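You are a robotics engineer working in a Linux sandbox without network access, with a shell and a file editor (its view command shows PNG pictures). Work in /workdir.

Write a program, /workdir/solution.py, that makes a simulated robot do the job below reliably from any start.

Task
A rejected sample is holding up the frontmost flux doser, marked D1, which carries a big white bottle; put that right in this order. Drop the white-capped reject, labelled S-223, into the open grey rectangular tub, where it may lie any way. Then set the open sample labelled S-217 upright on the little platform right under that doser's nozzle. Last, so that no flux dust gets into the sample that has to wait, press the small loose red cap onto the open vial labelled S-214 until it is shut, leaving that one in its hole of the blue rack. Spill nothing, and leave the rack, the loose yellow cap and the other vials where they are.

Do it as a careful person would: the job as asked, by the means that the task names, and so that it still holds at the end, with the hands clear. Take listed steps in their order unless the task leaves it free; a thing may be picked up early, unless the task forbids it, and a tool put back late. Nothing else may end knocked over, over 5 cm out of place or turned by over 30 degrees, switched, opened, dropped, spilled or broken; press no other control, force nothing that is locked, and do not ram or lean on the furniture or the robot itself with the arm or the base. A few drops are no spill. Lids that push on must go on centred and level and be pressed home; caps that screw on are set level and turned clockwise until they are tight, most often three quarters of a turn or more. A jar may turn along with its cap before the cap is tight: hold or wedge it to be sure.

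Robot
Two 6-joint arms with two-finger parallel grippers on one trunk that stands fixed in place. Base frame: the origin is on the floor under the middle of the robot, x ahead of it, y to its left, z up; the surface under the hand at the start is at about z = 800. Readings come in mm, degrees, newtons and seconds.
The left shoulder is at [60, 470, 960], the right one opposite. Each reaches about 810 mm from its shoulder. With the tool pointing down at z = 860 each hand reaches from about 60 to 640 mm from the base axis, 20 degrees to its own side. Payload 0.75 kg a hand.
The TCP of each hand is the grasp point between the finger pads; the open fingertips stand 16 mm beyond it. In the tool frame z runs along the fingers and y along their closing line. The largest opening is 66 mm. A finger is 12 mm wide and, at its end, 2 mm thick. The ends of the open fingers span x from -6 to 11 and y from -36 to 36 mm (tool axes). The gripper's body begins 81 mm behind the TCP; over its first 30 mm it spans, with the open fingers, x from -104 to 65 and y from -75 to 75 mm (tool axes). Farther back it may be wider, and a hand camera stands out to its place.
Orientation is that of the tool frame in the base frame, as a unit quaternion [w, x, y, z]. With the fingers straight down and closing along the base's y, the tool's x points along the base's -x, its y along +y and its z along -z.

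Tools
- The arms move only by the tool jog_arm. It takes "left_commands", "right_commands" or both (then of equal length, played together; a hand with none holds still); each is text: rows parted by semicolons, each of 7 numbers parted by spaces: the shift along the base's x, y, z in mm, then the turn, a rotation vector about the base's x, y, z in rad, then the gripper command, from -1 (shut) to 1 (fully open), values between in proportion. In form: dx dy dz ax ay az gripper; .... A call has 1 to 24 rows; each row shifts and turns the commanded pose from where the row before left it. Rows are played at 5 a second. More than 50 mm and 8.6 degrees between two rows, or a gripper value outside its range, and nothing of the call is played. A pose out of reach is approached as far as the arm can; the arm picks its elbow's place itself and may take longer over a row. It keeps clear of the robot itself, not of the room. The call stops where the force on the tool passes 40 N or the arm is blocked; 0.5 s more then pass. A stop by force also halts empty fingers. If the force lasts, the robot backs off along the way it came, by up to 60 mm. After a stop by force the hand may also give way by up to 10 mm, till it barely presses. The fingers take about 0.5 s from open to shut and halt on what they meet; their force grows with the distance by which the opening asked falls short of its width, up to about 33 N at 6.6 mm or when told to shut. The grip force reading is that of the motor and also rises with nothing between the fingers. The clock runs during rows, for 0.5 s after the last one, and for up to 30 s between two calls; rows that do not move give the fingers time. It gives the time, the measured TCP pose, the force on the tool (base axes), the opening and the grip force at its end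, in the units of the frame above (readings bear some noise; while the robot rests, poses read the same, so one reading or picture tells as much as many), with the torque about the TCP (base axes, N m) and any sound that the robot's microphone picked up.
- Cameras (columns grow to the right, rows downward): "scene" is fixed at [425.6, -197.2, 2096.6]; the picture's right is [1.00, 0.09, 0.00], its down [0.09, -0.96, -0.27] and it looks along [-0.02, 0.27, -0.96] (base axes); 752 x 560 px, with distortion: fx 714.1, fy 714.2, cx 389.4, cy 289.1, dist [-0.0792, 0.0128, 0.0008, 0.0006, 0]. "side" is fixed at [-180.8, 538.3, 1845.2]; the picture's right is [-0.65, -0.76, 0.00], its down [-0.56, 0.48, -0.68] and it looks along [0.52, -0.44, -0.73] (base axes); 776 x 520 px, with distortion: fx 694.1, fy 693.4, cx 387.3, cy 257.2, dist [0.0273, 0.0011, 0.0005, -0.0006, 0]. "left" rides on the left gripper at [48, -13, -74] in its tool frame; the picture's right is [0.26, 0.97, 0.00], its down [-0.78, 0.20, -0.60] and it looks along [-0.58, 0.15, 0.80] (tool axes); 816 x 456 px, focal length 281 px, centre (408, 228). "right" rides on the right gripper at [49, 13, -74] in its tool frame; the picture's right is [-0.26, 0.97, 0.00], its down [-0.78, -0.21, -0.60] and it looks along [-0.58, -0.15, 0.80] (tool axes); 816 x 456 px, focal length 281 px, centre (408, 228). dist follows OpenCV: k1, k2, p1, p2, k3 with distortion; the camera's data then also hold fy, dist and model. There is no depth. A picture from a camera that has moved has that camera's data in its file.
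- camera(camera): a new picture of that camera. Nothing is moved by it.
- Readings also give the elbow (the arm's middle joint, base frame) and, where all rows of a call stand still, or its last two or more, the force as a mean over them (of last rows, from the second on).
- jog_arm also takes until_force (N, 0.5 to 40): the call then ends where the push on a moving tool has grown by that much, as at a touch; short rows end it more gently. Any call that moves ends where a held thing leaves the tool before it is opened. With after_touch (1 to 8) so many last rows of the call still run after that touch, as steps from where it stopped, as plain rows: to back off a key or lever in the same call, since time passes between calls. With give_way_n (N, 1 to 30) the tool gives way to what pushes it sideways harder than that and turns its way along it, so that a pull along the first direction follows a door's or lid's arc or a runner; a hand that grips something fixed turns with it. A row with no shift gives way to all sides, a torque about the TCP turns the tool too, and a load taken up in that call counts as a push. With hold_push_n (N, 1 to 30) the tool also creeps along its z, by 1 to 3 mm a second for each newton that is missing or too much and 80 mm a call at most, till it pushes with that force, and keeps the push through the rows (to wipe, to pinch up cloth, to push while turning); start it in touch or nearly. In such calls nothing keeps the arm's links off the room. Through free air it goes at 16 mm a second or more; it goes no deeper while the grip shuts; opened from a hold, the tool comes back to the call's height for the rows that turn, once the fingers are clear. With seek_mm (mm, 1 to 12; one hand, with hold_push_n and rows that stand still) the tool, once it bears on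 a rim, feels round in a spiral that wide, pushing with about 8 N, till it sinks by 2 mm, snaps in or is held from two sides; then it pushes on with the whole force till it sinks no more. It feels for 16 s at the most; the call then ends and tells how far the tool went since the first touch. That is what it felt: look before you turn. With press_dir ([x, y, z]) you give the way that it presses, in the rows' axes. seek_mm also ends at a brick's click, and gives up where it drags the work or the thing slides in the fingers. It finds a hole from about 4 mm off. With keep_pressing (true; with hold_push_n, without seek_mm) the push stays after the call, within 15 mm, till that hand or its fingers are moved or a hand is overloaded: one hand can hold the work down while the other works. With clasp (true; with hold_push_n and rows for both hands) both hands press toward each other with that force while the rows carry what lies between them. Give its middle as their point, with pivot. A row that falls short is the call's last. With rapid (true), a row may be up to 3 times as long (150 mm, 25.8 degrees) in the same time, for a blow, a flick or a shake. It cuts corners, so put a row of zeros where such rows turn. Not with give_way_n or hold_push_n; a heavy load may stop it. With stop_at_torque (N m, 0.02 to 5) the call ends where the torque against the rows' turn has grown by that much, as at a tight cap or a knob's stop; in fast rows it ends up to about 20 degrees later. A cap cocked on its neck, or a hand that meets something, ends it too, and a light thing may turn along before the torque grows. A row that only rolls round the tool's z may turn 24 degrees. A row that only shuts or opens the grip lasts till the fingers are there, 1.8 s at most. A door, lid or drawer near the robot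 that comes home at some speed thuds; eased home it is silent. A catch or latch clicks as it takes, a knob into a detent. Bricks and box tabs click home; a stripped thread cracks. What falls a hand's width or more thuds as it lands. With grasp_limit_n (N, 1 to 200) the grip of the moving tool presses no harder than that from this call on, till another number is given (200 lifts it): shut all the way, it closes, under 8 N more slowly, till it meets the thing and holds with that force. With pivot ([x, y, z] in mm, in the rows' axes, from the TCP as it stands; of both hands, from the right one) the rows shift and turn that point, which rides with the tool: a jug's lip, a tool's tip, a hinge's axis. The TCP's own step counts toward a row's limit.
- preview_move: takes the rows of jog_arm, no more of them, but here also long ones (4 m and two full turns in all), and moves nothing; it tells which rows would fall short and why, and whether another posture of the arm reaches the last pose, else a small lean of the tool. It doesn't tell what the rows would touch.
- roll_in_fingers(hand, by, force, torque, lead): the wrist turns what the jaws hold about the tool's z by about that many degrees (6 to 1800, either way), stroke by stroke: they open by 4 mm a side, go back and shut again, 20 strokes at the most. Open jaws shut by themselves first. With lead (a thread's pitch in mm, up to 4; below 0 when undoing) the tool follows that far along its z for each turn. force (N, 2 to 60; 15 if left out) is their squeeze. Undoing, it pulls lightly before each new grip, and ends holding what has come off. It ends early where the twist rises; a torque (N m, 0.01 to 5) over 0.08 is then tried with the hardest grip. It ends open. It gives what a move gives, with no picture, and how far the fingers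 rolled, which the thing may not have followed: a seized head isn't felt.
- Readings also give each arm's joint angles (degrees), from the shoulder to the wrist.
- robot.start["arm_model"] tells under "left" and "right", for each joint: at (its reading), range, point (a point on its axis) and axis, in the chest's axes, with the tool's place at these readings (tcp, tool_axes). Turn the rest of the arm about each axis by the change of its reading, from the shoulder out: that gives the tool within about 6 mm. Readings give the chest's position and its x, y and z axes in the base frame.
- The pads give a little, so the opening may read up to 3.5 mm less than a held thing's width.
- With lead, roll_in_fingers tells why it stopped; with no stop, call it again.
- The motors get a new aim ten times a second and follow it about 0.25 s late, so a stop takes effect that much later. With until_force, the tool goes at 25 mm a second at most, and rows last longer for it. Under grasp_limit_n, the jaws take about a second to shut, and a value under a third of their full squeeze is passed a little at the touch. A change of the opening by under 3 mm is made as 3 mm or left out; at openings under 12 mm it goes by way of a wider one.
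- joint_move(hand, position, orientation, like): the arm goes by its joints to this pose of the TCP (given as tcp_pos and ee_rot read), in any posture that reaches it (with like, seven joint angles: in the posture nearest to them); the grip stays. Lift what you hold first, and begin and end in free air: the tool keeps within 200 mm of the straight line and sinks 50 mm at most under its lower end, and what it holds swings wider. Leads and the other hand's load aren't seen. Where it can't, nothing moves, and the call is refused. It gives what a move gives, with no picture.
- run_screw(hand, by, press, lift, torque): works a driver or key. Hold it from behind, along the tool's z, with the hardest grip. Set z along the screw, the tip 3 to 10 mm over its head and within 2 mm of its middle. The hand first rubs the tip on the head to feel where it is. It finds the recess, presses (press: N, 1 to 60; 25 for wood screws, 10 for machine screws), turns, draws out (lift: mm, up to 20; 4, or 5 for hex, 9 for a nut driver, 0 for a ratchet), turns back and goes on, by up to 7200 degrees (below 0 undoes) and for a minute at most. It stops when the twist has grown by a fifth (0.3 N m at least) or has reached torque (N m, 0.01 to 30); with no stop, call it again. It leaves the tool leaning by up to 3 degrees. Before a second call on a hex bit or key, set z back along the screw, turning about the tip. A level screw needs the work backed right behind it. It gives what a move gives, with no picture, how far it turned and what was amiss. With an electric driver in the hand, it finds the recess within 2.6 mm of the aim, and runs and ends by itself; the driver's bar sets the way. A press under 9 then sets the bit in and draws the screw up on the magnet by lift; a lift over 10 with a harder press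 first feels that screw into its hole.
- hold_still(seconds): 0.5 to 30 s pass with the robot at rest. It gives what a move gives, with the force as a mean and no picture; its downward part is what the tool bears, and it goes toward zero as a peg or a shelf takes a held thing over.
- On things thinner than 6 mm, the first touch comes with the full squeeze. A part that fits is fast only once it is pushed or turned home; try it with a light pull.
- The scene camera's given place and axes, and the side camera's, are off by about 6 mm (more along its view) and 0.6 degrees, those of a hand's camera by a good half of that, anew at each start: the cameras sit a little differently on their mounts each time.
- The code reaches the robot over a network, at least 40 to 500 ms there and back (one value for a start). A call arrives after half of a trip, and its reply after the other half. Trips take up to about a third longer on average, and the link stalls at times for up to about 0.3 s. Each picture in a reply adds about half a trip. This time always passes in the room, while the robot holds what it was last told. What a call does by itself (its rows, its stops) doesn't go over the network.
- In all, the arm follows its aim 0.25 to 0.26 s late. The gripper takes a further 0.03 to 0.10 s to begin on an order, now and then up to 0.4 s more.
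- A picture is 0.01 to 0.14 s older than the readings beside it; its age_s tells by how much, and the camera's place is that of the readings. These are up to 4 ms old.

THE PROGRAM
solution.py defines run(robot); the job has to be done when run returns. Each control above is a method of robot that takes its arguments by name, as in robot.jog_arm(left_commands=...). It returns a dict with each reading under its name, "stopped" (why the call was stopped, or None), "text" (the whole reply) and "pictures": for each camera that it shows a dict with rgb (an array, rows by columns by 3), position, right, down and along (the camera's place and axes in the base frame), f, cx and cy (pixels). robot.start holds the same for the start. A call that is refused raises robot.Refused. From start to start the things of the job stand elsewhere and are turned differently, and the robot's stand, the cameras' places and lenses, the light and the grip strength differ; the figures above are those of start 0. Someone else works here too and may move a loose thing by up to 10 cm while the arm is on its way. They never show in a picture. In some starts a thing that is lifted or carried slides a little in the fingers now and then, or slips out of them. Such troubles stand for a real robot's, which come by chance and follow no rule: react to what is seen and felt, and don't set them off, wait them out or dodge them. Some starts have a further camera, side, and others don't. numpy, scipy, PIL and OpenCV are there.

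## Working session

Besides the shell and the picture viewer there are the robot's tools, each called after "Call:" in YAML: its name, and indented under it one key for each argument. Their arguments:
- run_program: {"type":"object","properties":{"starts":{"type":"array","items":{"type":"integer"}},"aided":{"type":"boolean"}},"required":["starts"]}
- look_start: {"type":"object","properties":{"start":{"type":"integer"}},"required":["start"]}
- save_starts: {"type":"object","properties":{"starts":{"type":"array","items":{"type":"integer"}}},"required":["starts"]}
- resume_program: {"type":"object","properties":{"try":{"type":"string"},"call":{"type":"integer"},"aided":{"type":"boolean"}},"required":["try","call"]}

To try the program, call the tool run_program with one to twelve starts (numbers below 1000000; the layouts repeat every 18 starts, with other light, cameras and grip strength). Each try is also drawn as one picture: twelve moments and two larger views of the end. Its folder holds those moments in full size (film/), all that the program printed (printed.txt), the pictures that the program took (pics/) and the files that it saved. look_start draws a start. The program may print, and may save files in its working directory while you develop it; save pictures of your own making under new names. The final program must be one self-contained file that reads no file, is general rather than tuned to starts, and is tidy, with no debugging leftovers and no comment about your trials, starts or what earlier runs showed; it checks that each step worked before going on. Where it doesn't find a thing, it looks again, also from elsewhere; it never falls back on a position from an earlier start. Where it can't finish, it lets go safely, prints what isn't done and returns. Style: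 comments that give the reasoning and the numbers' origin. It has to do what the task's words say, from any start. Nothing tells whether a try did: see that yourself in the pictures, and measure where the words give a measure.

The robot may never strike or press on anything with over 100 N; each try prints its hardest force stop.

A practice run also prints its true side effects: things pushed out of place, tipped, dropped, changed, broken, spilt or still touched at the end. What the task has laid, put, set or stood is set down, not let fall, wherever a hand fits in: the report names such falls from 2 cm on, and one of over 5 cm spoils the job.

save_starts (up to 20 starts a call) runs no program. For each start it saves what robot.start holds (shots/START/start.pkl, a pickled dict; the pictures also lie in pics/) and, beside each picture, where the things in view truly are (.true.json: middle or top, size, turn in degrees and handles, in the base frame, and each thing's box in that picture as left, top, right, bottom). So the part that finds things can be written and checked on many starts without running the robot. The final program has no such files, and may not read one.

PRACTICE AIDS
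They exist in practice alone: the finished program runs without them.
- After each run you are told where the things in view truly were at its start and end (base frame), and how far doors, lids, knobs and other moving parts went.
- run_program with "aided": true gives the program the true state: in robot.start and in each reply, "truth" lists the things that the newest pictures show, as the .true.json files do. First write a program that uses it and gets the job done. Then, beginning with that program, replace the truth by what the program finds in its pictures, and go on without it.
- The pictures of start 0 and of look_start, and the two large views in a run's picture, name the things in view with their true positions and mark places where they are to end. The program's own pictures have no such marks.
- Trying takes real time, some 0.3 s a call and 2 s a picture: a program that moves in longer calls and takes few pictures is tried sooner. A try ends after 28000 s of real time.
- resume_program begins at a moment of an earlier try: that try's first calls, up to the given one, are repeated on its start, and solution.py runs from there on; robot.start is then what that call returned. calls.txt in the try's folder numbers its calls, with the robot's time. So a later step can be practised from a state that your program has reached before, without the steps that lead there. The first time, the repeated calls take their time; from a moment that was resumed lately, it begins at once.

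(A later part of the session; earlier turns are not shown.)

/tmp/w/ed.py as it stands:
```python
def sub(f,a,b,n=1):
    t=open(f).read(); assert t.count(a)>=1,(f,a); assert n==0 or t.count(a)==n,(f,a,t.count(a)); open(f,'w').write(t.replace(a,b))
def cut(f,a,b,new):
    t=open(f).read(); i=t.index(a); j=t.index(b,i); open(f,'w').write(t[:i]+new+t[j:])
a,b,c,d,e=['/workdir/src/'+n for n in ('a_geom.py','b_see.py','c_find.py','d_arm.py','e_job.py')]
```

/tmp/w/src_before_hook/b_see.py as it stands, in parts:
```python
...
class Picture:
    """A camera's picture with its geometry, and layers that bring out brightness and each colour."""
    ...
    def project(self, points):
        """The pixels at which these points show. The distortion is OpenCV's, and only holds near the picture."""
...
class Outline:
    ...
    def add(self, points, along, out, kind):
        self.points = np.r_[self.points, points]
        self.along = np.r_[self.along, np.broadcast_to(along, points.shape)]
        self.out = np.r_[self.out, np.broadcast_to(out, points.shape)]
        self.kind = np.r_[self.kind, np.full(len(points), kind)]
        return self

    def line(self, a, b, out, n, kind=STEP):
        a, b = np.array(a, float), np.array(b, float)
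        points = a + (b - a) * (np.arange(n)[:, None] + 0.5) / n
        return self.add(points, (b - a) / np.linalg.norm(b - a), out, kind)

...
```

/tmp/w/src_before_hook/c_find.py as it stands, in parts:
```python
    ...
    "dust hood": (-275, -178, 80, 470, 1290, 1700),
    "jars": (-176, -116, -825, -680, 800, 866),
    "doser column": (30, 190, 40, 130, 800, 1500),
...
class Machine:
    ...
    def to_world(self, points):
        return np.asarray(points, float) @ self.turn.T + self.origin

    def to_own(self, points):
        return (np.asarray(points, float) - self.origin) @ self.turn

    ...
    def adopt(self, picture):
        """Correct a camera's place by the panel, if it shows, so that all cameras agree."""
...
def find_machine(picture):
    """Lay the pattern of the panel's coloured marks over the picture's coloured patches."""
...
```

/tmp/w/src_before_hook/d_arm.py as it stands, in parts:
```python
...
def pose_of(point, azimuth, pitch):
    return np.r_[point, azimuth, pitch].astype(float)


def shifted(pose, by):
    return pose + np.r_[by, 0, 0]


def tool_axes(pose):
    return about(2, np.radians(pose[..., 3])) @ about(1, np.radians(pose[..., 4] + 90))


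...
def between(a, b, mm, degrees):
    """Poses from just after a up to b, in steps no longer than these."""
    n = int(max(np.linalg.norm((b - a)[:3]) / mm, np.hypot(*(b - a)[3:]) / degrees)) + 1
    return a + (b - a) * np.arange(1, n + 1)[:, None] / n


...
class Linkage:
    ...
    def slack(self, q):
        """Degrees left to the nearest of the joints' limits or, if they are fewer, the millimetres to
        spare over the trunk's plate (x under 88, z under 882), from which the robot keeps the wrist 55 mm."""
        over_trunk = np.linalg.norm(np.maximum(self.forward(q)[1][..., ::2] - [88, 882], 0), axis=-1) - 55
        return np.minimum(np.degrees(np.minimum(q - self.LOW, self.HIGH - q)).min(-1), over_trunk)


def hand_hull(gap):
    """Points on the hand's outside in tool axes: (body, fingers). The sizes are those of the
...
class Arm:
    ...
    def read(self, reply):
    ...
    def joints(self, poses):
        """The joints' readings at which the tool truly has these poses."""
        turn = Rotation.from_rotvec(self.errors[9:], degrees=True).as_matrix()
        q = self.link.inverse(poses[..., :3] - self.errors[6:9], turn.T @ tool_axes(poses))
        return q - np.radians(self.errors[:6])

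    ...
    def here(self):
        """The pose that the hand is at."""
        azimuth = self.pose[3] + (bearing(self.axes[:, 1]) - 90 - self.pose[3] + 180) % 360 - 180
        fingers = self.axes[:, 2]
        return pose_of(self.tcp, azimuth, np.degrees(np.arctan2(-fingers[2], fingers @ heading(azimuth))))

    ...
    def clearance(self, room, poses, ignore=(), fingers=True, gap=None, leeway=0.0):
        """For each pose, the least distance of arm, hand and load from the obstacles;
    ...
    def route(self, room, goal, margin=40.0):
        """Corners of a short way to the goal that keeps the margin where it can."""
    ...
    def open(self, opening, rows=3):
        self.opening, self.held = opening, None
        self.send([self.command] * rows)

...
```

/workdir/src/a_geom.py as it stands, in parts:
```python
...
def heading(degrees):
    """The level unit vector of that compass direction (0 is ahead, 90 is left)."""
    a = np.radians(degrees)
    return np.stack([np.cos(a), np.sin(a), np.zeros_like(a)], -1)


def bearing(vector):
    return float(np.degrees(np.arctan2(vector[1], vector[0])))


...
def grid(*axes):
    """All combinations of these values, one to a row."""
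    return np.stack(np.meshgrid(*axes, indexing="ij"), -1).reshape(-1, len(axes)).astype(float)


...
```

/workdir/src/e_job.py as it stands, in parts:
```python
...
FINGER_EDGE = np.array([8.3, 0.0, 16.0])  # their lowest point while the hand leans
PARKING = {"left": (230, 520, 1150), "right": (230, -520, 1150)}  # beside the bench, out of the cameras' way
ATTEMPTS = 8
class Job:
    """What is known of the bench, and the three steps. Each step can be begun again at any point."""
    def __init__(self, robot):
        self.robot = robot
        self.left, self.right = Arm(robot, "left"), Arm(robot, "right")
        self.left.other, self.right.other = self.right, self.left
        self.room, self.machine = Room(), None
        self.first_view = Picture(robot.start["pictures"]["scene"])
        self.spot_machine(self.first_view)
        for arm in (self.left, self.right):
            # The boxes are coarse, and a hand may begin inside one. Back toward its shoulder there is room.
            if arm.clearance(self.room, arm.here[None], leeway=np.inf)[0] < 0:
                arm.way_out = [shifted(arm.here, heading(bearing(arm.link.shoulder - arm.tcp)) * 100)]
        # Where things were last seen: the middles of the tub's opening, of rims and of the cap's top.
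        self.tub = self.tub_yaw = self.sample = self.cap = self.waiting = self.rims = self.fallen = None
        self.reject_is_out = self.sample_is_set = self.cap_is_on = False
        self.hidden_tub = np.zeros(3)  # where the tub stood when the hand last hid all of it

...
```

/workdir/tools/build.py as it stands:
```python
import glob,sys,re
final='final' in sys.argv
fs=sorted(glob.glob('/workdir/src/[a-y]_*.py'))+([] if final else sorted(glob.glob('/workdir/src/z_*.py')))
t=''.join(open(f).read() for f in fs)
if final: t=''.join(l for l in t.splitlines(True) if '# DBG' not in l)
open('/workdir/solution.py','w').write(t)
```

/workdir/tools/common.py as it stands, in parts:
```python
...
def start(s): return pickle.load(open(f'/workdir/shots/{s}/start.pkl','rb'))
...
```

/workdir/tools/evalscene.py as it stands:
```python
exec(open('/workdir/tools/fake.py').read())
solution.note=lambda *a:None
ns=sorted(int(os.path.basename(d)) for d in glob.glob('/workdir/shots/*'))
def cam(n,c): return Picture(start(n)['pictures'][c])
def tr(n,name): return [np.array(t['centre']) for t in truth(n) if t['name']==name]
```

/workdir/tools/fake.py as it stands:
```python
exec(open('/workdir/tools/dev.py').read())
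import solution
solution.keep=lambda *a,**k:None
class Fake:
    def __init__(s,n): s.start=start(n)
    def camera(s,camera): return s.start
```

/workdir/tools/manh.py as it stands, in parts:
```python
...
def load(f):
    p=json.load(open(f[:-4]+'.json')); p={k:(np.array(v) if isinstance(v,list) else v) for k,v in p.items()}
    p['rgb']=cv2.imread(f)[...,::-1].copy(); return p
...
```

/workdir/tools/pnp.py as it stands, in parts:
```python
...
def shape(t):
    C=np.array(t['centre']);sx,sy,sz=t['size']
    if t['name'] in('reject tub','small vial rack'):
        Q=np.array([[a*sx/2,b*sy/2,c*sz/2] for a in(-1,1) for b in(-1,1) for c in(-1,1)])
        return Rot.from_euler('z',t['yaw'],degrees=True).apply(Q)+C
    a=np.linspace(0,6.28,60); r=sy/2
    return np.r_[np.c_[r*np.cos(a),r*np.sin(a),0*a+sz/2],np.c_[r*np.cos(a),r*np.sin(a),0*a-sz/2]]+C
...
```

View /workdir/runs/062_start400026/film.png

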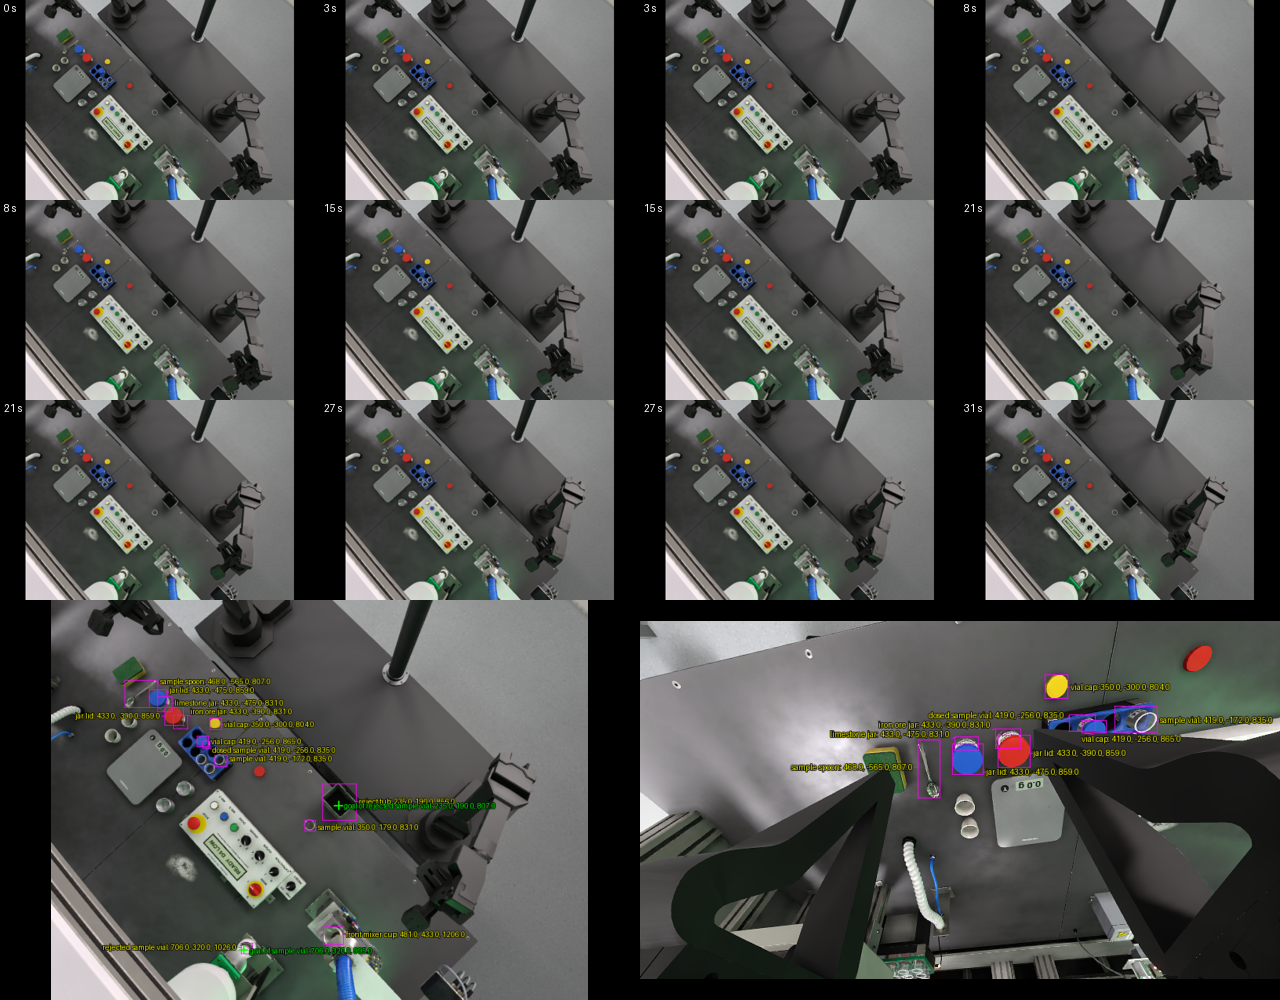

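```bash
cd /workdir; python3 - <<'EOF'
import cv2,glob,numpy as np
d='/workdir/runs/062_start400026/pics/'
a=cv2.imread(d+'000_scene.png');b=cv2.imread(d+'000_side.png');c=cv2.imread(d+'000_left.png')
W=1530
im=np.zeros((560+456,W,3),np.uint8)
im[:560,:752]=a; im[:520,752:752+776]=b; im[560:,:816]=c
im=(255*(im/255.)**0.7).astype(np.uint8)
cv2.imwrite('/workdir/view/a.png',im)
EOF
```

```text
(no output)
```

View /workdir/view/a.png

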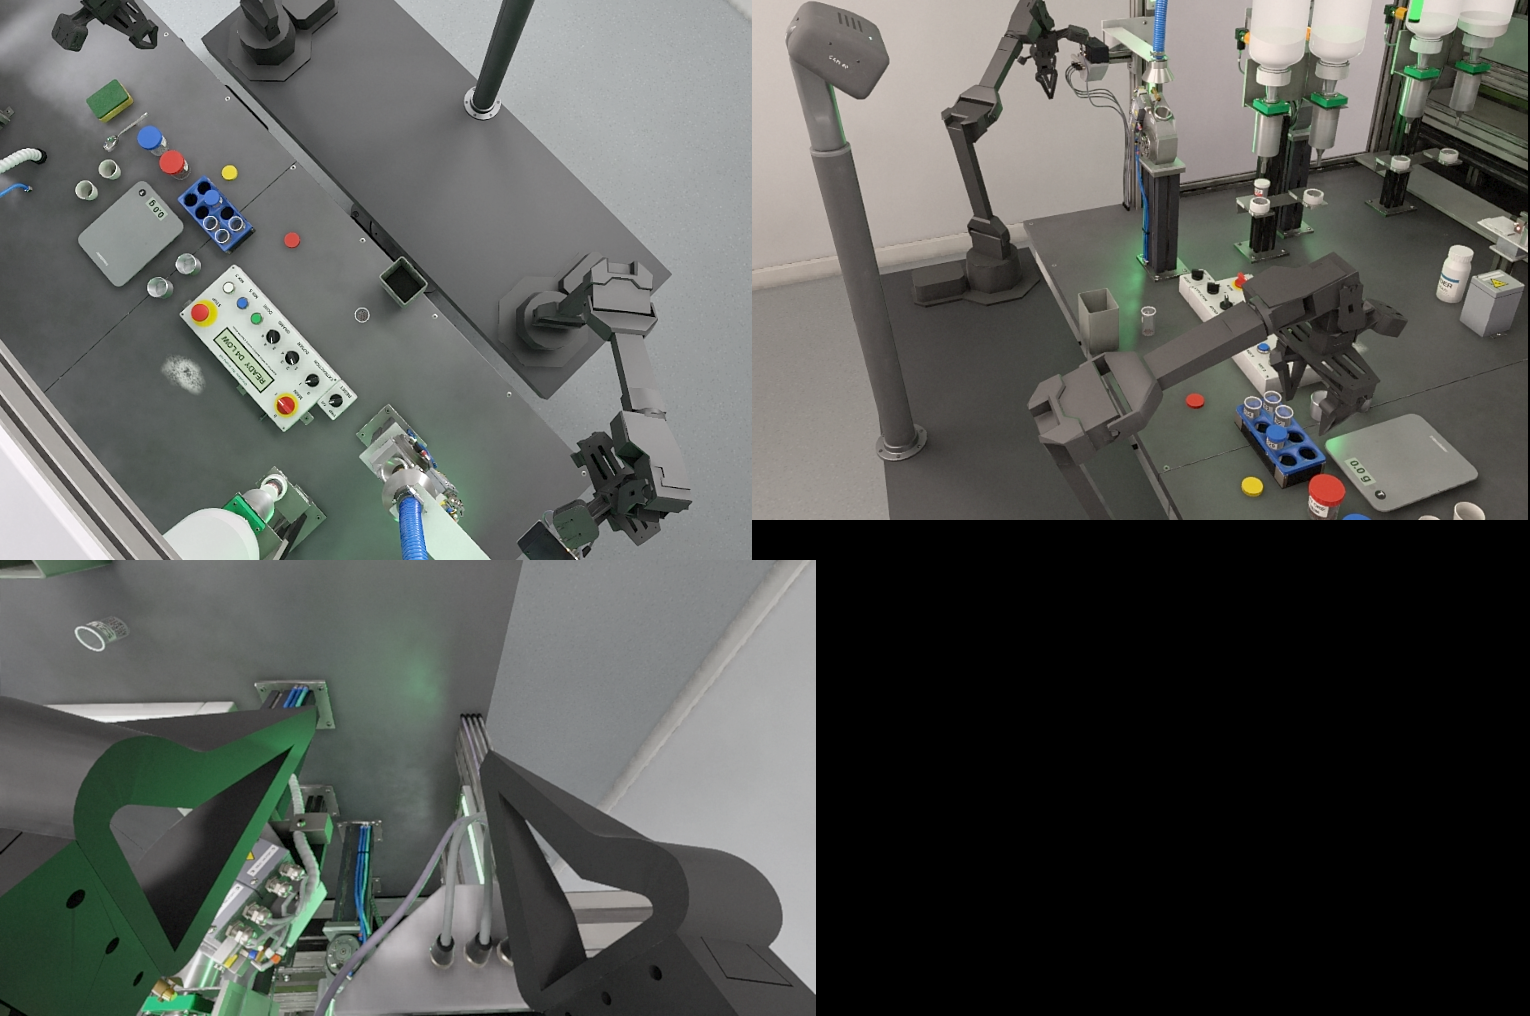

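```bash
cd /tmp/w; cat > box1.py <<'EOF'
exec(open('/workdir/tools/evalscene.py').read())
import pickle,glob
# find pictures that show the machine-frame point P
P=np.array([-330,350,1290.])
out=[]
for f in sorted(glob.glob('/workdir/shots/*/start.pkl')):
    n=int(f.split('/')[-2]); s=pickle.load(open(f,'rb'))
    sc=Picture(s['pictures']['scene']); m=find_machine(sc)
    if m is None: continue
    if abs(s['left_tcp_pos'][1]-470)>20: continue
    for cam in ('scene','side'):
        if cam not in s['pictures']: continue
        p=Picture(s['pictures'][cam]); m.adopt(p)
        w=m.to_world(P); uv=p.project(w[None])[0]
        h,wd=p.rgb.shape[:2]
        if 50<uv[0]<wd-50 and 50<uv[1]<h-50:
            out.append((n,cam,uv,m.to_own(p.pos)))
seen=set()
for o in out:
    k=(o[0]%18,o[1])
    if k in seen: continue
    seen.add(k); print(o[0],o[1],np.round(o[2]),np.round(o[3]))
EOF
python3 box1.py
```

```text
10 side [630.  71.] [ 301. -976. 1584.]
1012 side [643.  51.] [ 289. -840. 1536.]
14 side [413.  56.] [ -300. -1493.  2018.]
330000 scene [348.  59.] [-369. -391. 2154.]
330000 side [411.  89.] [ -245. -1016.  1879.]
400017 side [355.  59.] [ -524. -1438.  2091.]
400029 side [713.  58.] [ 442. -675. 1568.]
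400061 side [685.  80.] [ 440. -809. 1609.]
400075 side [715.  53.] [ 375. -628. 1562.]
41 side [638.  60.] [ 289. -889. 1581.]
44 side [703.  74.] [ 433. -699. 1571.]
```

```bash
cd /tmp/w; cat > box2.py <<'EOF'
exec(open('/workdir/tools/evalscene.py').read())
import pickle,glob,sys
box=eval(sys.argv[1])
P=np.array([-330,350,1290.])
tiles=[]
for n,cam in [(10,'side'),(14,'side'),(330000,'scene'),(330000,'side'),(400017,'side'),(400061,'side'),(400026,'scene'),(400026,'side')]:
    s=pickle.load(open('/workdir/shots/%d/start.pkl'%n,'rb'))
    m=find_machine(Picture(s['pictures']['scene']))
    p=Picture(s['pictures'][cam]); m.adopt(p)
    uv=p.project(m.to_world(P)[None])[0]
    R=70;Z=2.7
    M=np.array([[Z,0,-Z*(uv[0]-R)],[0,Z,-Z*(uv[1]-R)]])
    im=cv2.warpAffine((255*(p.rgb/255.)**0.7).astype(np.uint8),M,(int(2*R*Z),int(2*R*Z)),flags=cv2.INTER_CUBIC)
    c=grid(box[0:2],box[2:4],box[4:6]); q=p.project(m.to_world(c))@M[:,:2].T+M[:,2]
    for i in range(8):
        for j in range(i):
            if (c[i]!=c[j]).sum()==1: cv2.line(im,tuple(q[i].astype(int).tolist()),tuple(q[j].astype(int).tolist()),(255,0,0),1)
    cv2.putText(im,"%d %s"%(n,np.round(m.to_own(p.pos))),(3,im.shape[0]-5),0,0.45,(255,255,0),1)
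    tiles.append(im)
im=np.vstack([np.hstack(tiles[:4]),np.hstack(tiles[4:])])
cv2.imwrite('/workdir/view/a.png',im[...,::-1])
EOF
python3 box2.py "(-370,-280,310,400,1230,1340)"
```

```text
(no output)
```

View /workdir/view/a.png

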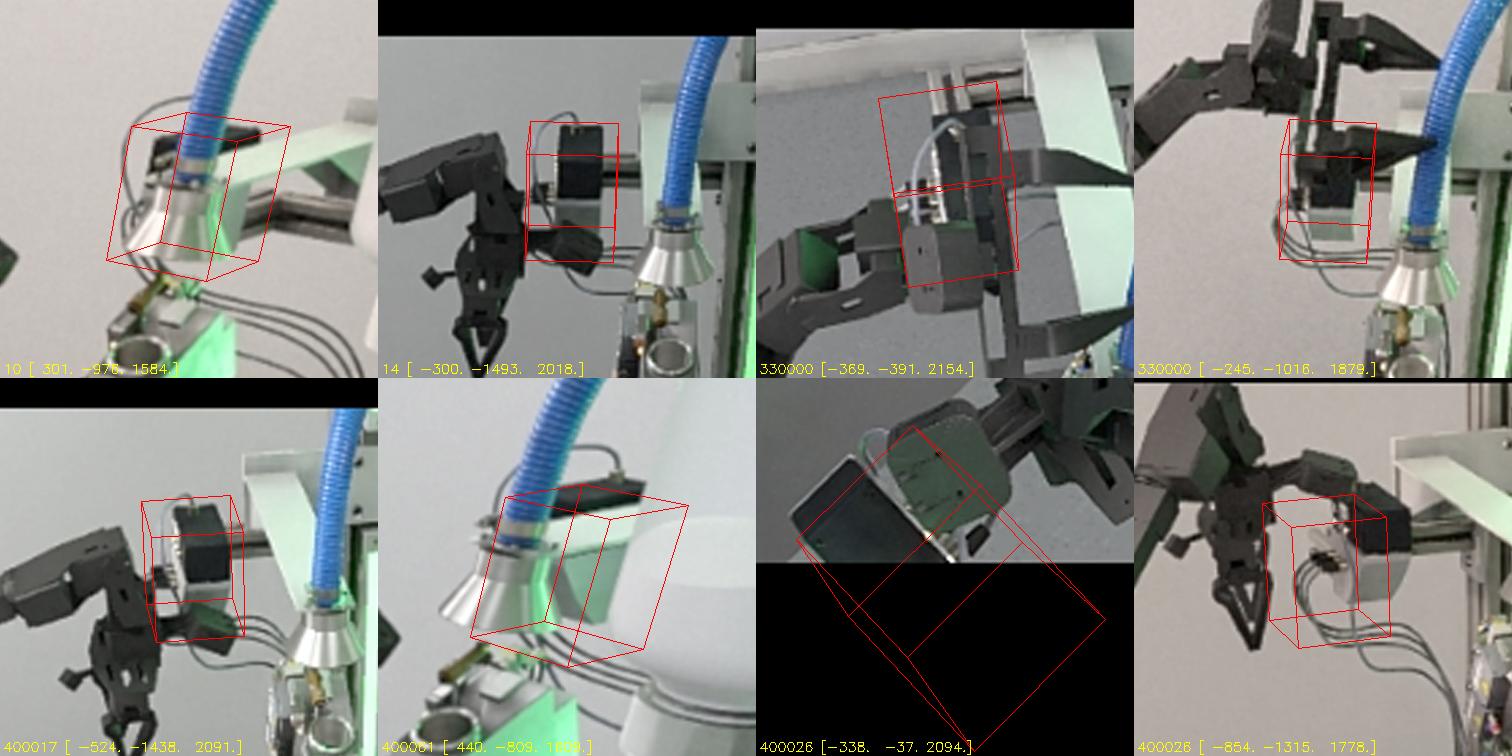

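```bash
cd /tmp/w; python3 box2.py "(-355,-275,300,450,1235,1352)"; cat > p2.py <<'EOF'
exec(open('/tmp/w/ed.py').read())
sub(c,'''    "jars": (''','''    "switch box": (-355, -275, 300, 450, 1235, 1352),
    "jars": (''')
EOF
python3 p2.py; cd /workdir; python3 tools/build.py; cd /tmp/w; cat > st.py <<'EOF'
exec(open('/workdir/tools/evalscene.py').read())
import glob,time
seen={}
for f in sorted(glob.glob('/workdir/shots/*/start.pkl')):
    n=int(f.split('/')[-2])
    fk=Fake(n)
    s=fk.start
    if abs(s['left_tcp_pos'][1]-470)<5 and abs(s['left_tcp_pos'][0]-300)<5 and (n%18) in seen: continue
    job=Job(fk); arm=job.left
    seen[n%18]=1
    cl=arm.clearance(job.room, arm.here[None], leeway=np.inf)[0]
    only=[k for k in job.room.boxes if k!='switch box']
    cs=arm.clearance(job.room, arm.here[None], only+['bench'], leeway=np.inf)[0]
    t=time.time()
    if arm.way_out: r='way_out'
    else:
        try:
            way=arm.route(job.room,pose_of(PARKING['left'],0,90))
            last=arm.here; mn=999
            for w in way:
                mn=min(mn,arm.clearance(job.room,between(last,w,10,3),leeway=np.inf).min()); last=w
            r='%d corners min %.0f'%(len(way),mn)
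        except Stuck as e: r='STUCK'
    if cs<70 or 'STUCK' in r: print(n,n%18,arm.here,'clear %.0f box %.0f'%(cl,cs),r,'%.1fs'%(time.time()-t))
EOF
python3 st.py
```

```text
0 0 [ 230.2  672.1 1209.1    0.2   90.2] clear 23 box 23 2 corners min 26 0.2s
1 1 [ 206.2  700.  1203.5   -0.1   90.8] clear 37 box 37 1 corners min 41 0.0s
10 10 [ 300.3  469.7 1158.4   -0.    90.3] clear 68 box 68 1 corners min 68 0.0s
1000 10 [ 234.   675.  1204.9    0.1   90.7] clear 65 box 65 1 corners min 66 0.0s
1001 11 [ 226.   675.1 1206.4   -0.3   90.3] clear 11 box 11 2 corners min 12 0.1s
1006 16 [ 300.4  470.6 1158.7    0.    90.2] clear 68 box 68 1 corners min 68 0.0s
101 11 [ 226.8  676.6 1209.1    0.2   89.9] clear 19 box 19 2 corners min 21 0.1s
1010 2 [ 179.7  712.  1202.5    0.1   90.7] clear 68 box 68 1 corners min 68 0.0s
1012 4 [ 300.2  470.4 1158.3   -0.1   90.5] clear 13 box 42 1 corners min 21 0.0s
1018 10 [ 235.2  676.1 1201.8    0.1   91. ] clear 68 box 68 1 corners min 68 0.0s
1028 2 [ 179.4  712.2 1203.     0.1   90.6] clear 68 box 68 1 corners min 68 0.0s
1037 11 [ 226.6  676.5 1209.9   -0.5   89.8] clear 15 box 15 1 corners min 14 0.1s
1046 2 [ 179.7  712.2 1203.1    0.    90.7] clear 68 box 68 1 corners min 68 0.0s
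1055 11 [ 225.6  676.6 1207.     0.3   90.3] clear 15 box 15 1 corners min 14 0.0s
11 11 [ 224.8  677.2 1206.7    0.1   90.3] clear 24 box 24 1 corners min 23 0.0s
12 12 [ 300.2  469.9 1158.6    0.1   90.3] clear 10 box 68 1 corners min 18 0.0s
13 13 [ 300.8  469.8 1158.    -0.    90.3] clear 16 box 27 2 corners min 17 0.1s
13445 17 [ 300.6  470.  1158.2   -0.    90.5] clear 27 box 30 2 corners min 29 0.1s
14 14 [ 300.5  469.8 1158.     0.1   90.5] clear 24 box 33 2 corners min 26 0.2s
15 15 [ 300.1  470.1 1158.1    0.1   90.3] clear 19 box 68 1 corners min 27 0.0s
18 0 [ 230.4  672.  1208.8    0.2   90.2] clear 11 box 11 2 corners min 12 0.1s
19 1 [ 205.6  698.4 1205.8    0.    90.5] clear 31 box 31 1 corners min 30 0.0s
2 2 [ 179.7  712.3 1202.9    0.    90.7] clear 68 box 68 1 corners min 68 0.0s
20 2 [ 309.9  319.1 1209.8   -0.    90.5] clear 68 box 68 1 corners min 68 0.0s
2000 2 [ 286.7  305.  1209.7   -0.1   90.5] clear 68 box 68 1 corners min 68 0.0s
2001 3 [ 300.1  469.9 1157.6    0.1   90.5] clear 14 box 14 2 corners min 15 0.1s
2003 5 [ 300.7  470.3 1158.6    0.    90.3] clear 24 box 68 1 corners min 32 0.0s
2004 6 [ 300.4  470.2 1158.5   -0.1   90.2] clear 16 box 68 1 corners min 24 0.0s
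2005 7 [ 300.2  470.2 1158.2    0.    90.2] clear 4 box 14 2 corners min 5 0.2s
2006 8 [ 300.5  470.  1158.1   -0.    90.3] clear 11 box 68 1 corners min 19 0.0s
2007 9 [ 300.6  469.7 1158.1    0.1   90.3] clear 17 box 68 1 corners min 25 0.0s
2010 12 [ 233.3  671.3 1210.3    0.1   90. ] clear 19 box 19 2 corners min 23 0.2s
2016 0 [ 231.8  672.7 1208.9    0.    89.8] clear 11 box 11 2 corners min 14 0.1s
2017 1 [ 206.1  699.2 1204.2    0.    90.6] clear 55 box 55 1 corners min 54 0.0s
2018 2 [ 180.3  713.2 1224.6    0.    90.6] clear 68 box 68 1 corners min 68 0.0s
24 6 [ 244.   662.  1208.7   -0.3   90. ] clear 10 box 10 2 corners min 13 0.1s
27 9 [ 245.5  658.2 1206.8    0.1   90.3] clear 19 box 19 2 corners min 23 0.1s
28 10 [ 235.2  676.  1202.7    0.1   91.1] clear 58 box 58 1 corners min 58 0.0s
29 11 [ 226.6  676.8 1209.7    0.1   90. ] clear 27 box 27 1 corners min 27 0.0s
30 12 [ 232.9  670.4 1208.7    0.2   90.1] clear 9 box 9 2 corners min 11 0.1s
3024 0 [ 230.2  671.7 1209.8   -0.2   90.1] clear 23 box 23 2 corners min 26 0.2s
3025 1 [ 203.   694.2 1211.2    0.    89.8] clear 50 box 50 1 corners min 49 0.0s
3026 2 [ 179.7  712.  1202.6    0.    90.7] clear 68 box 68 1 corners min 68 0.0s
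3035 11 [ 226.4  676.2 1207.     0.1   90.3] clear 39 box 39 1 corners min 38 0.0s
3036 12 [ 232.7  670.8 1206.9    0.1   90.3] clear 7 box 7 2 corners min 11 0.1s
330000 6 [ 471.5  456.6 1464.7   -1.9   -0.3] clear -41 box 68 way_out 0.0s
37 1 [ 306.6  285.2 1209.8   -0.    90.3] clear 68 box 68 1 corners min 68 0.0s
38 2 [ 179.6  712.1 1202.6    0.1   90.7] clear 68 box 68 1 corners min 68 0.0s
400002 6 [ 244.   661.1 1207.3    0.    90.2] clear 13 box 13 2 corners min 17 0.1s
400007 11 [ 225.7  675.5 1206.8    0.2   90.5] clear 21 box 21 1 corners min 21 0.1s
400014 0 [ 231.5  672.9 1210.     0.    89.8] clear 10 box 10 2 corners min 11 0.1s
400015 1 [ 205.2  698.2 1203.4   -0.1   90.9] clear 45 box 45 1 corners min 43 0.0s
400016 2 [ 283.6  307.8 1209.8   -0.1   90.5] clear 68 box 68 1 corners min 68 0.0s
400023 9 [ 246.2  659.2 1205.5   -0.3   90.3] clear -16 box -16 way_out 0.0s
400026 12 [ 270.4  642.1 1255.2   -9.5   78.7] clear 11 box 11 2 corners min 13 0.3s
400032 0 [ 231.5  673.5 1209.8   -0.2   89.9] clear 7 box 7 2 corners min 11 0.2s
400033 1 [ 206.2  699.5 1204.5    0.    90.6] clear 57 box 57 1 corners min 56 0.0s
400034 2 [ 179.6  712.1 1202.5    0.1   90.7] clear 68 box 68 1 corners min 68 0.0s
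400042 10 [ 235.8  675.8 1202.8    0.    90.9] clear 56 box 56 1 corners min 56 0.0s
400043 11 [ 227.   676.4 1209.1   -0.3   89.8] clear 12 box 12 2 corners min 13 0.1s
400050 0 [ 230.9  673.1 1207.3    0.1   90.3] clear 11 box 11 2 corners min 12 0.1s
400051 1 [ 205.9  699.5 1204.3    0.1   90.7] clear 31 box 31 1 corners min 29 0.0s
400052 2 [ 179.6  712.  1203.1    0.1   90.6] clear 68 box 68 1 corners min 68 0.0s
400056 6 [ 324.   418.5 1207.4  -57.2   90.1] clear 25 box 68 1 corners min 31 0.0s
400058 8 [ 355.7  645.  1389.6    8.9   31. ] clear 24 box 24 3 corners min 25 0.6s
400060 10 [ 235.   676.2 1202.5    0.1   91.1] clear 68 box 68 1 corners min 68 0.0s
400062 12 [ 234.1  670.8 1209.9   -0.3   89.8] clear 33 box 33 2 corners min 35 0.1s
400069 1 [ 205.4  698.2 1203.4   -0.1   90.9] clear 39 box 39 1 corners min 37 0.0s
400070 2 [ 179.6  712.6 1203.2    0.    90.5] clear 68 box 68 1 corners min 68 0.0s
400074 6 [ 243.9  662.  1208.5    0.1   89.9] clear -3 box -3 way_out 0.0s
400078 10 [ 235.2  676.3 1202.7    0.1   91. ] clear 49 box 49 1 corners min 49 0.0s
400079 11 [ 225.8  677.3 1208.6    0.5   89.8] clear 45 box 45 1 corners min 43 0.0s
47 11 [ 226.5  676.9 1208.7   -0.2   90. ] clear 5 box 5 2 corners min 7 0.2s
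5 5 [ 240.8  673.  1202.3    0.1   90.9] clear 21 box 21 2 corners min 24 0.1s
55 1 [ 205.6  698.3 1204.1    0.    90.8] clear 61 box 61 1 corners min 59 0.0s
56 2 [ 277.5  313.3 1209.8   -0.1   90.3] clear 68 box 68 1 corners min 68 0.0s
8 8 [ 242.4  661.  1207.6    0.1   90.3] clear 15 box 15 2 corners min 19 0.1s
992 2 [ 286.6  305.1 1209.8   -0.1   90.5] clear 68 box 68 1 corners min 68 0.0s
```

View /workdir/view/a.png

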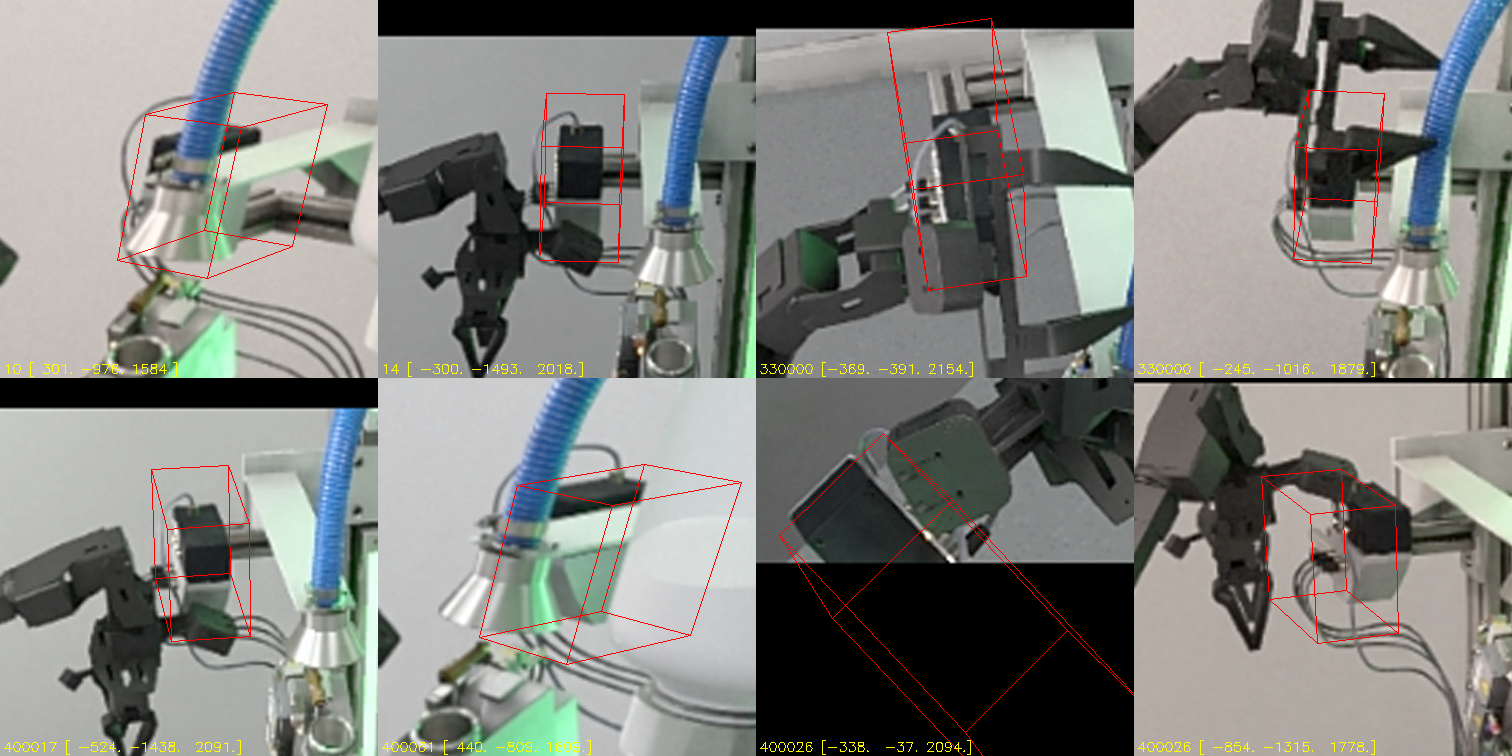

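```bash
cd /tmp/w; cat > st2.py <<'EOF'
exec(open('/workdir/tools/evalscene.py').read())
job=Job(Fake(400026)); arm=job.left
print(job.machine.yaw)
P=np.array([[270.4,642.1,1255.2,-9.5,78.7],[268.3,631.4,1254.7,-10.5,78.4],[266.3,623.9,1252.5,-8.,77.7],[257.3,607.4,1238.,-8.9,80.3],[256.3,601.8,1230.9,-8.9,80.7],[250.,596.5,1222.5,-7.4,82.5],[251.6,591.,1209.5,-6.7,83.9],[252.4,587.5,1201.1,-5.,85.1]])
print(arm.clearance(job.room,P,leeway=np.inf))
body,tips=hand_hull(66)
for p in P:
    h=job.machine.to_own(p[:3]+body@tool_axes(p).T)
    k=np.argsort(-h[:,0])[:3]; print(np.round(h[k]).tolist())
print(arm.route(job.room,pose_of(PARKING['left'],0,90)))
EOF
python3 st2.py
```

```text
0.4574742302715145
[10.7 10.7 10.7  9.8 11.4 12.8 17.3 18.3]
[[-341.0, 331.0, 1386.0], [-344.0, 331.0, 1405.0], [-345.0, 308.0, 1386.0]]
[[-343.0, 319.0, 1386.0], [-347.0, 319.0, 1405.0], [-348.0, 296.0, 1386.0]]
[[-347.0, 315.0, 1385.0], [-351.0, 292.0, 1385.0], [-352.0, 316.0, 1404.0]]
[[-351.0, 296.0, 1366.0], [-354.0, 297.0, 1386.0], [-354.0, 274.0, 1366.0]]
[[-351.0, 291.0, 1359.0], [-354.0, 291.0, 1378.0], [-354.0, 268.0, 1359.0]]
[[-353.0, 287.0, 1347.0], [-356.0, 288.0, 1367.0], [-357.0, 264.0, 1347.0]]
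[[-349.0, 282.0, 1332.0], [-351.0, 283.0, 1352.0], [-352.0, 260.0, 1332.0]]
[[-346.0, 281.0, 1322.0], [-348.0, 282.0, 1342.0], [-348.0, 259.0, 1322.0]]
[array([ 235. ,  593.1, 1251.2,  -15.5,   71. ]), array([ 230.,  520., 1150.,    0.,   90.])]
```

```bash
cd /tmp/w; cat > p3.py <<'EOF'
exec(open('/tmp/w/ed.py').read())
sub(c,'(-355, -275, 300, 450, 1235, 1352)','(-355, -275, 300, 420, 1235, 1355)')
sub(e,'''            # The boxes are coarse, and a hand may begin inside one. Back toward its shoulder there is room.
            if arm.clearance(self.room, arm.here[None], leeway=np.inf)[0] < 0:
                arm.way_out = [shifted(arm.here, heading(bearing(arm.link.shoulder - arm.tcp)) * 100)]
''','''            # A hand may begin nearer to the machine than the fixed camera's error of up to 25 mm,
            # or inside one of the coarse boxes. Back toward its shoulder there is room.
            free = arm.clearance(self.room, arm.here[None], leeway=np.inf)[0]
            if free < 25:
                arm.way_out = [shifted(arm.here, heading(bearing(arm.link.shoulder - arm.tcp)) * (60 - free))]
''')
EOF
python3 p3.py; cd /workdir; python3 tools/build.py; cd /tmp/w; cat > st.py <<'EOF'
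exec(open('/workdir/tools/evalscene.py').read())
import glob,time
rows=[]
for f in sorted(glob.glob('/workdir/shots/*/start.pkl')):
    n=int(f.split('/')[-2])
    job=Job(Fake(n))
    for arm in (job.left,job.right):
        cl=arm.clearance(job.room, arm.here[None], leeway=np.inf)[0]
        mn0=cl; after=cl
        if arm.way_out:
            w=arm.way_out[0]
            mn0=arm.clearance(job.room,between(arm.here,w,5,3),leeway=np.inf).min()
            arm.q=np.clip(arm.joints(w),arm.link.LOW-0.05,arm.link.HIGH+0.05); arm.pose=w
            after=arm.clearance(job.room, arm.here[None], leeway=np.inf)[0]
        try:
            way=arm.route(job.room,pose_of(PARKING[arm.hand],0,90))
            last=arm.here; mn=999
            for w in way:
                mn=min(mn,arm.clearance(job.room,between(last,w,10,3),leeway=np.inf).min()); last=w
        except Stuck as e: mn=-999
        rows.append((n,arm.hand=='left',cl,mn0,after,mn))
r=np.array(rows)
print('drawn back',(r[:,2]<25).sum(),'of',len(r),'right',((r[:,2]<25)&(r[:,1]==0)).sum())
print('worse on draw back',r[r[:,3]<r[:,2]-2])
print('after<25',r[(r[:,4]<25)])
print('route<24',r[(r[:,5]<24)])
EOF
python3 st.py
```

```text
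drawn back 130 of 400 right 0
worse on draw back [[330000.       1.     -40.7    -48.1     38.1     42. ]]
after<25 [[    17.       1.      20.4     20.3     20.3     18.4]
 [  2001.       1.      14.2     14.2     14.6     11.7]
 [  2015.       1.      11.9     16.7     18.1     14.5]
 [  2019.       1.      13.8     18.4     23.5     15.4]
 [    25.       1.       7.2     12.      24.4      9. ]
 [     3.       1.       1.5      1.5      2.9      4.6]
 [  3020.       1.      20.9     20.9     23.2     19.9]
 [  3027.       1.       7.       6.8      9.2      9.3]
 [  3031.       1.      15.5     20.4     24.1     16.6]
 [    39.       1.       7.7     12.4     24.4      8.8]
 [400003.       1.      20.8     20.8     20.9     16.4]
 [400010.       1.      23.7     23.8     24.      22.3]
 [400028.       1.      21.4     21.5     22.      20.6]
 [400053.       1.      13.9     15.4     15.4     13.3]
 [400058.       1.      21.2     21.2     24.1     21.3]]
route<24 [[    13.       1.      16.2     21.1     38.8     16. ]
 [    17.       1.      20.4     20.3     20.3     18.4]
 [  2001.       1.      14.2     14.2     14.6     11.7]
 [  2002.       1.       2.9      7.6     60.      15.9]
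 [  2005.       1.       4.4      9.      28.8      5.1]
 [  2012.       1.      13.3     18.      44.2     14.4]
 [  2015.       1.      11.9     16.7     18.1     14.5]
 [  2019.       1.      13.8     18.4     23.5     15.4]
 [    21.       1.      15.7     20.7     35.4     17.3]
 [    25.       1.       7.2     12.      24.4      9. ]
 [     3.       1.       1.5      1.5      2.9      4.6]
 [  3020.       1.      20.9     20.9     23.2     19.9]
 [  3027.       1.       7.       6.8      9.2      9.3]
 [  3031.       1.      15.5     20.4     24.1     16.6]
 [  3037.       1.      12.3     17.1     30.4     13.8]
 [  3038.       1.      14.8     19.3     27.5     16.2]
 [    31.       1.      16.3     21.1     42.3     16.2]
 [    32.       1.       2.9      7.7     32.8      4.9]
 [    35.       1.       6.8     11.7     36.5      8.8]
 [    39.       1.       7.7     12.4     24.4      8.8]
 [    40.       1.      13.5     18.2     59.6     17.8]
 [400003.       1.      20.8     20.8     20.9     16.4]
 [400009.       1.      18.9     23.5     32.8     20.9]
 [400010.       1.      23.7     23.8     24.      22.3]
 [400017.       1.      18.7     23.3     36.6     20. ]
 [400021.       1.      15.9     20.8     30.6     16.9]
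 [400027.       1.      13.6     18.2     35.4     15.1]
 [400028.       1.      21.4     21.5     22.      20.6]
 [400031.       1.       2.9      7.7     28.1      5.5]
 [400035.       1.       9.7     14.2     25.1     11.2]
 [400039.       1.       0.1      5.1     45.5      2.6]
 [400045.       1.      16.7     21.5     37.6     18.6]
 [400046.       1.       9.5     14.1     29.3     10.5]
 [400053.       1.      13.9     15.4     15.4     13.3]
 [400054.       1.       0.6      5.5     59.8     10.6]
 [400058.       1.      21.2     21.2     24.1     21.3]
 [400063.       1.      20.4     25.3     35.2     23. ]
 [400064.       1.      10.1     15.1     29.2     11.3]
 [400067.       1.      18.3     22.9     35.9     20.3]
 [400075.       1.      15.3     20.2     35.7     15.9]
 [    43.       1.      11.1     16.      33.      12.6]
 [    49.       1.      13.7     18.3     26.3     15. ]
 [    53.       1.      20.4     25.3     31.3     22.7]
 [    57.       1.      17.6     22.3     31.6     20.7]
 [     7.       1.      14.8     19.3     27.8     17.2]
 [   994.       1.       6.8     11.6     60.      17.7]]
```

```bash
cd /tmp/w; cat > st3.py <<'EOF'
exec(open('/workdir/tools/evalscene.py').read())
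import glob,time
cands=[(230,520,1150),(230,520,1100),(210,520,1100),(200,500,1080),(220,500,1060)]
res={}
for f in sorted(glob.glob('/workdir/shots/*/start.pkl')):
    n=int(f.split('/')[-2])
    job=Job(Fake(n)); arm=job.left
    row=[job.machine.yaw,*job.machine.to_world([-315,360,0])[:2]]
    for c in cands:
        for pitch in (90,25):
            p=pose_of(c,0,pitch)
            if pitch<90: p[0]+=130*np.cos(np.radians(pitch))
            row.append(arm.clearance(job.room,p[None])[0])
    res.setdefault(n%18,[]).append(row)
for k in sorted(res):
    r=np.array(res[k]); print(k,np.round(r[:,:3].mean(0)),np.round(r[:,3:].min(0)))
EOF
python3 st3.py
```

```text
0 [ -0. 393. 682.] [ 67.  48.  67.  49.  68.  68.  68.  68.  68. -51.]
1 [ -0. 398. 777.] [ 68.  47.  68.  48.  68.  68.  68.  68.  68. -51.]
2 [ -0. 447. 834.] [ 68.  68.  68.  68.  68.  68.  68.  68.  68. -51.]
3 [ -0. 394. 575.] [  9.  43.   9.  46.  29.  65.  45.  68.  47. -51.]
4 [ -0. 395. 629.] [ 11.  37.  11.  40.  23.  58.  49.  68.  54. -51.]
5 [ -0. 395. 681.] [ 67.  47.  67.  48.  68.  68.  68.  68.  68. -51.]
6 [ -0. 396. 675.] [ 56.  49.  57.  50.  67.  68.  68.  68.  68. -51.]
7 [ -0. 391. 583.] [  3.  37.   4.  40.  23.  59.  42.  68.  46. -51.]
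8 [ -0. 392. 676.] [ 54.  35.  54.  36.  62.  55.  68.  68.  68. -51.]
9 [ -0. 398. 686.] [ 68.  41.  68.  42.  68.  62.  68.  68.  68. -51.]
10 [ -0. 443. 732.] [ 68.  68.  68.  68.  68.  68.  68.  68.  68. -51.]
11 [ -0. 394. 731.] [ 68.  42.  68.  43.  68.  63.  68.  68.  68. -51.]
12 [ -0. 390. 684.] [ 66.  37.  66.  38.  68.  58.  68.  68.  68. -51.]
13 [ -0. 395. 588.] [ 14.  48.  14.  51.  34.  68.  50.  68.  49. -51.]
14 [ -0. 398. 583.] [  5.  39.   6.  43.  25.  62.  42.  68.  46. -51.]
15 [ -0. 393. 679.] [ 68.  52.  68.  53.  68.  68.  68.  68.  68. -51.]
16 [ -0. 449. 682.] [ 68.  68.  68.  68.  68.  68.  68.  68.  68. -51.]
17 [ -0. 398. 584.] [  5.  40.   6.  43.  26.  62.  42.  68.  46. -51.]
```

```bash
cd /tmp/w; cat > st3.py <<'EOF'
exec(open('/workdir/tools/evalscene.py').read())
import glob,time
cands=[(230,520,1150),(200,510,1100),(195,500,1100),(195,490,1110),(190,500,1120)]
pitches=np.array([5,15,25,40,55,65,78,90,105])
res=[];sl=[]
for f in sorted(glob.glob('/workdir/shots/*/start.pkl')):
    n=int(f.split('/')[-2])
    job=Job(Fake(n))
    out=[];s=[]
    for arm,side in ((job.left,1),(job.right,-1)):
      for c in cands:
        P=np.array([pose_of((c[0]+130*np.cos(np.radians(p)),c[1]*side,c[2]),0,p) for p in pitches])
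        out.append(arm.clearance(job.room,P)); s.append(arm.link.slack(arm.joints(P)))
    res.append(out); sl.append(s)
print(np.round(np.min(res,0))); print(np.round(np.min(sl,0)))
EOF
python3 st3.py
```

```text
[[ 23.  27.  35.  23.  11.   5.   1.   3. -51.]
 [-58. -52.  65.  54.  42.  35.  32.  33.  50.]
 [-59. -52.  68.  61.  49.  42.  39.  40.  55.]
 [-57. -51.  68.  61.  50.  43.  40.  41.  51.]
 [-56.  67.  68.  65.  54.  47.  44.  45.  50.]
 [ 68.  68.  68.  68.  68.  68.  68.  68. -51.]
 [-58. -52.  68.  68.  68.  68.  68.  68.  68.]
 [-59. -52.  68.  68.  68.  68.  68.  68.  68.]
 [-57. -51.  68.  68.  68.  68.  68.  68.  68.]
 [-56.  68.  68.  68.  68.  68.  68.  68.  68.]]
[[ 4. 10. 17. 27. 36. 36. 22. 11. -1.]
 [-8. -2.  5. 14. 22. 27. 28. 17.  6.]
 [-9. -2.  4. 13. 22. 26. 28. 17.  5.]
 [-7. -1.  6. 15. 24. 28. 26. 15.  3.]
 [-6.  1.  8. 17. 26. 30. 24. 13.  1.]
 [ 4. 10. 17. 27. 36. 36. 22. 11. -1.]
 [-8. -2.  5. 14. 22. 27. 28. 17.  6.]
 [-9. -2.  4. 13. 22. 26. 27. 17.  5.]
 [-7. -1.  6. 15. 24. 28. 26. 15.  3.]
 [-6.  1.  8. 17. 26. 30. 24. 13.  1.]]
```

```bash
cd /tmp/w; cat > p4.py <<'EOF'
exec(open('/tmp/w/ed.py').read())
sub(e,'PARKING = {"left": (230, 520, 1150), "right": (230, -520, 1150)}','PARKING = {"left": (190, 510, 1120), "right": (190, -510, 1120)}')
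EOF
python3 p4.py; cd /workdir; python3 tools/build.py; cd /tmp/w; python3 st.py
```

```text
drawn back 130 of 400 right 0
worse on draw back [[330000.       1.     -40.7    -48.1     38.1     42.5]]
after<25 [[    17.       1.      20.4     20.3     20.3     23. ]
 [  2001.       1.      14.2     14.2     14.6     14. ]
 [  2015.       1.      11.9     16.7     18.1     20.8]
 [  2019.       1.      13.8     18.4     23.5     26.2]
 [    25.       1.       7.2     12.      24.4     27.2]
 [     3.       1.       1.5      1.5      2.9      9.1]
 [  3020.       1.      20.9     20.9     23.2     24.2]
 [  3027.       1.       7.       6.8      9.2     13.6]
 [  3031.       1.      15.5     20.4     24.1     26.9]
 [    39.       1.       7.7     12.4     24.4     27.1]
 [400003.       1.      20.8     20.8     20.9     16.9]
 [400010.       1.      23.7     23.8     24.      21.7]
 [400028.       1.      21.4     21.5     22.      20. ]
 [400053.       1.      13.9     15.4     15.4     18.1]
 [400058.       1.      21.2     21.2     24.1     21.2]]
route<24 [[    17.       1.      20.4     20.3     20.3     23. ]
 [  2001.       1.      14.2     14.2     14.6     14. ]
 [  2015.       1.      11.9     16.7     18.1     20.8]
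 [     3.       1.       1.5      1.5      2.9      9.1]
 [  3027.       1.       7.       6.8      9.2     13.6]
 [400003.       1.      20.8     20.8     20.9     16.9]
 [400010.       1.      23.7     23.8     24.      21.7]
 [400028.       1.      21.4     21.5     22.      20. ]
 [400053.       1.      13.9     15.4     15.4     18.1]
 [400058.       1.      21.2     21.2     24.1     21.2]]
```

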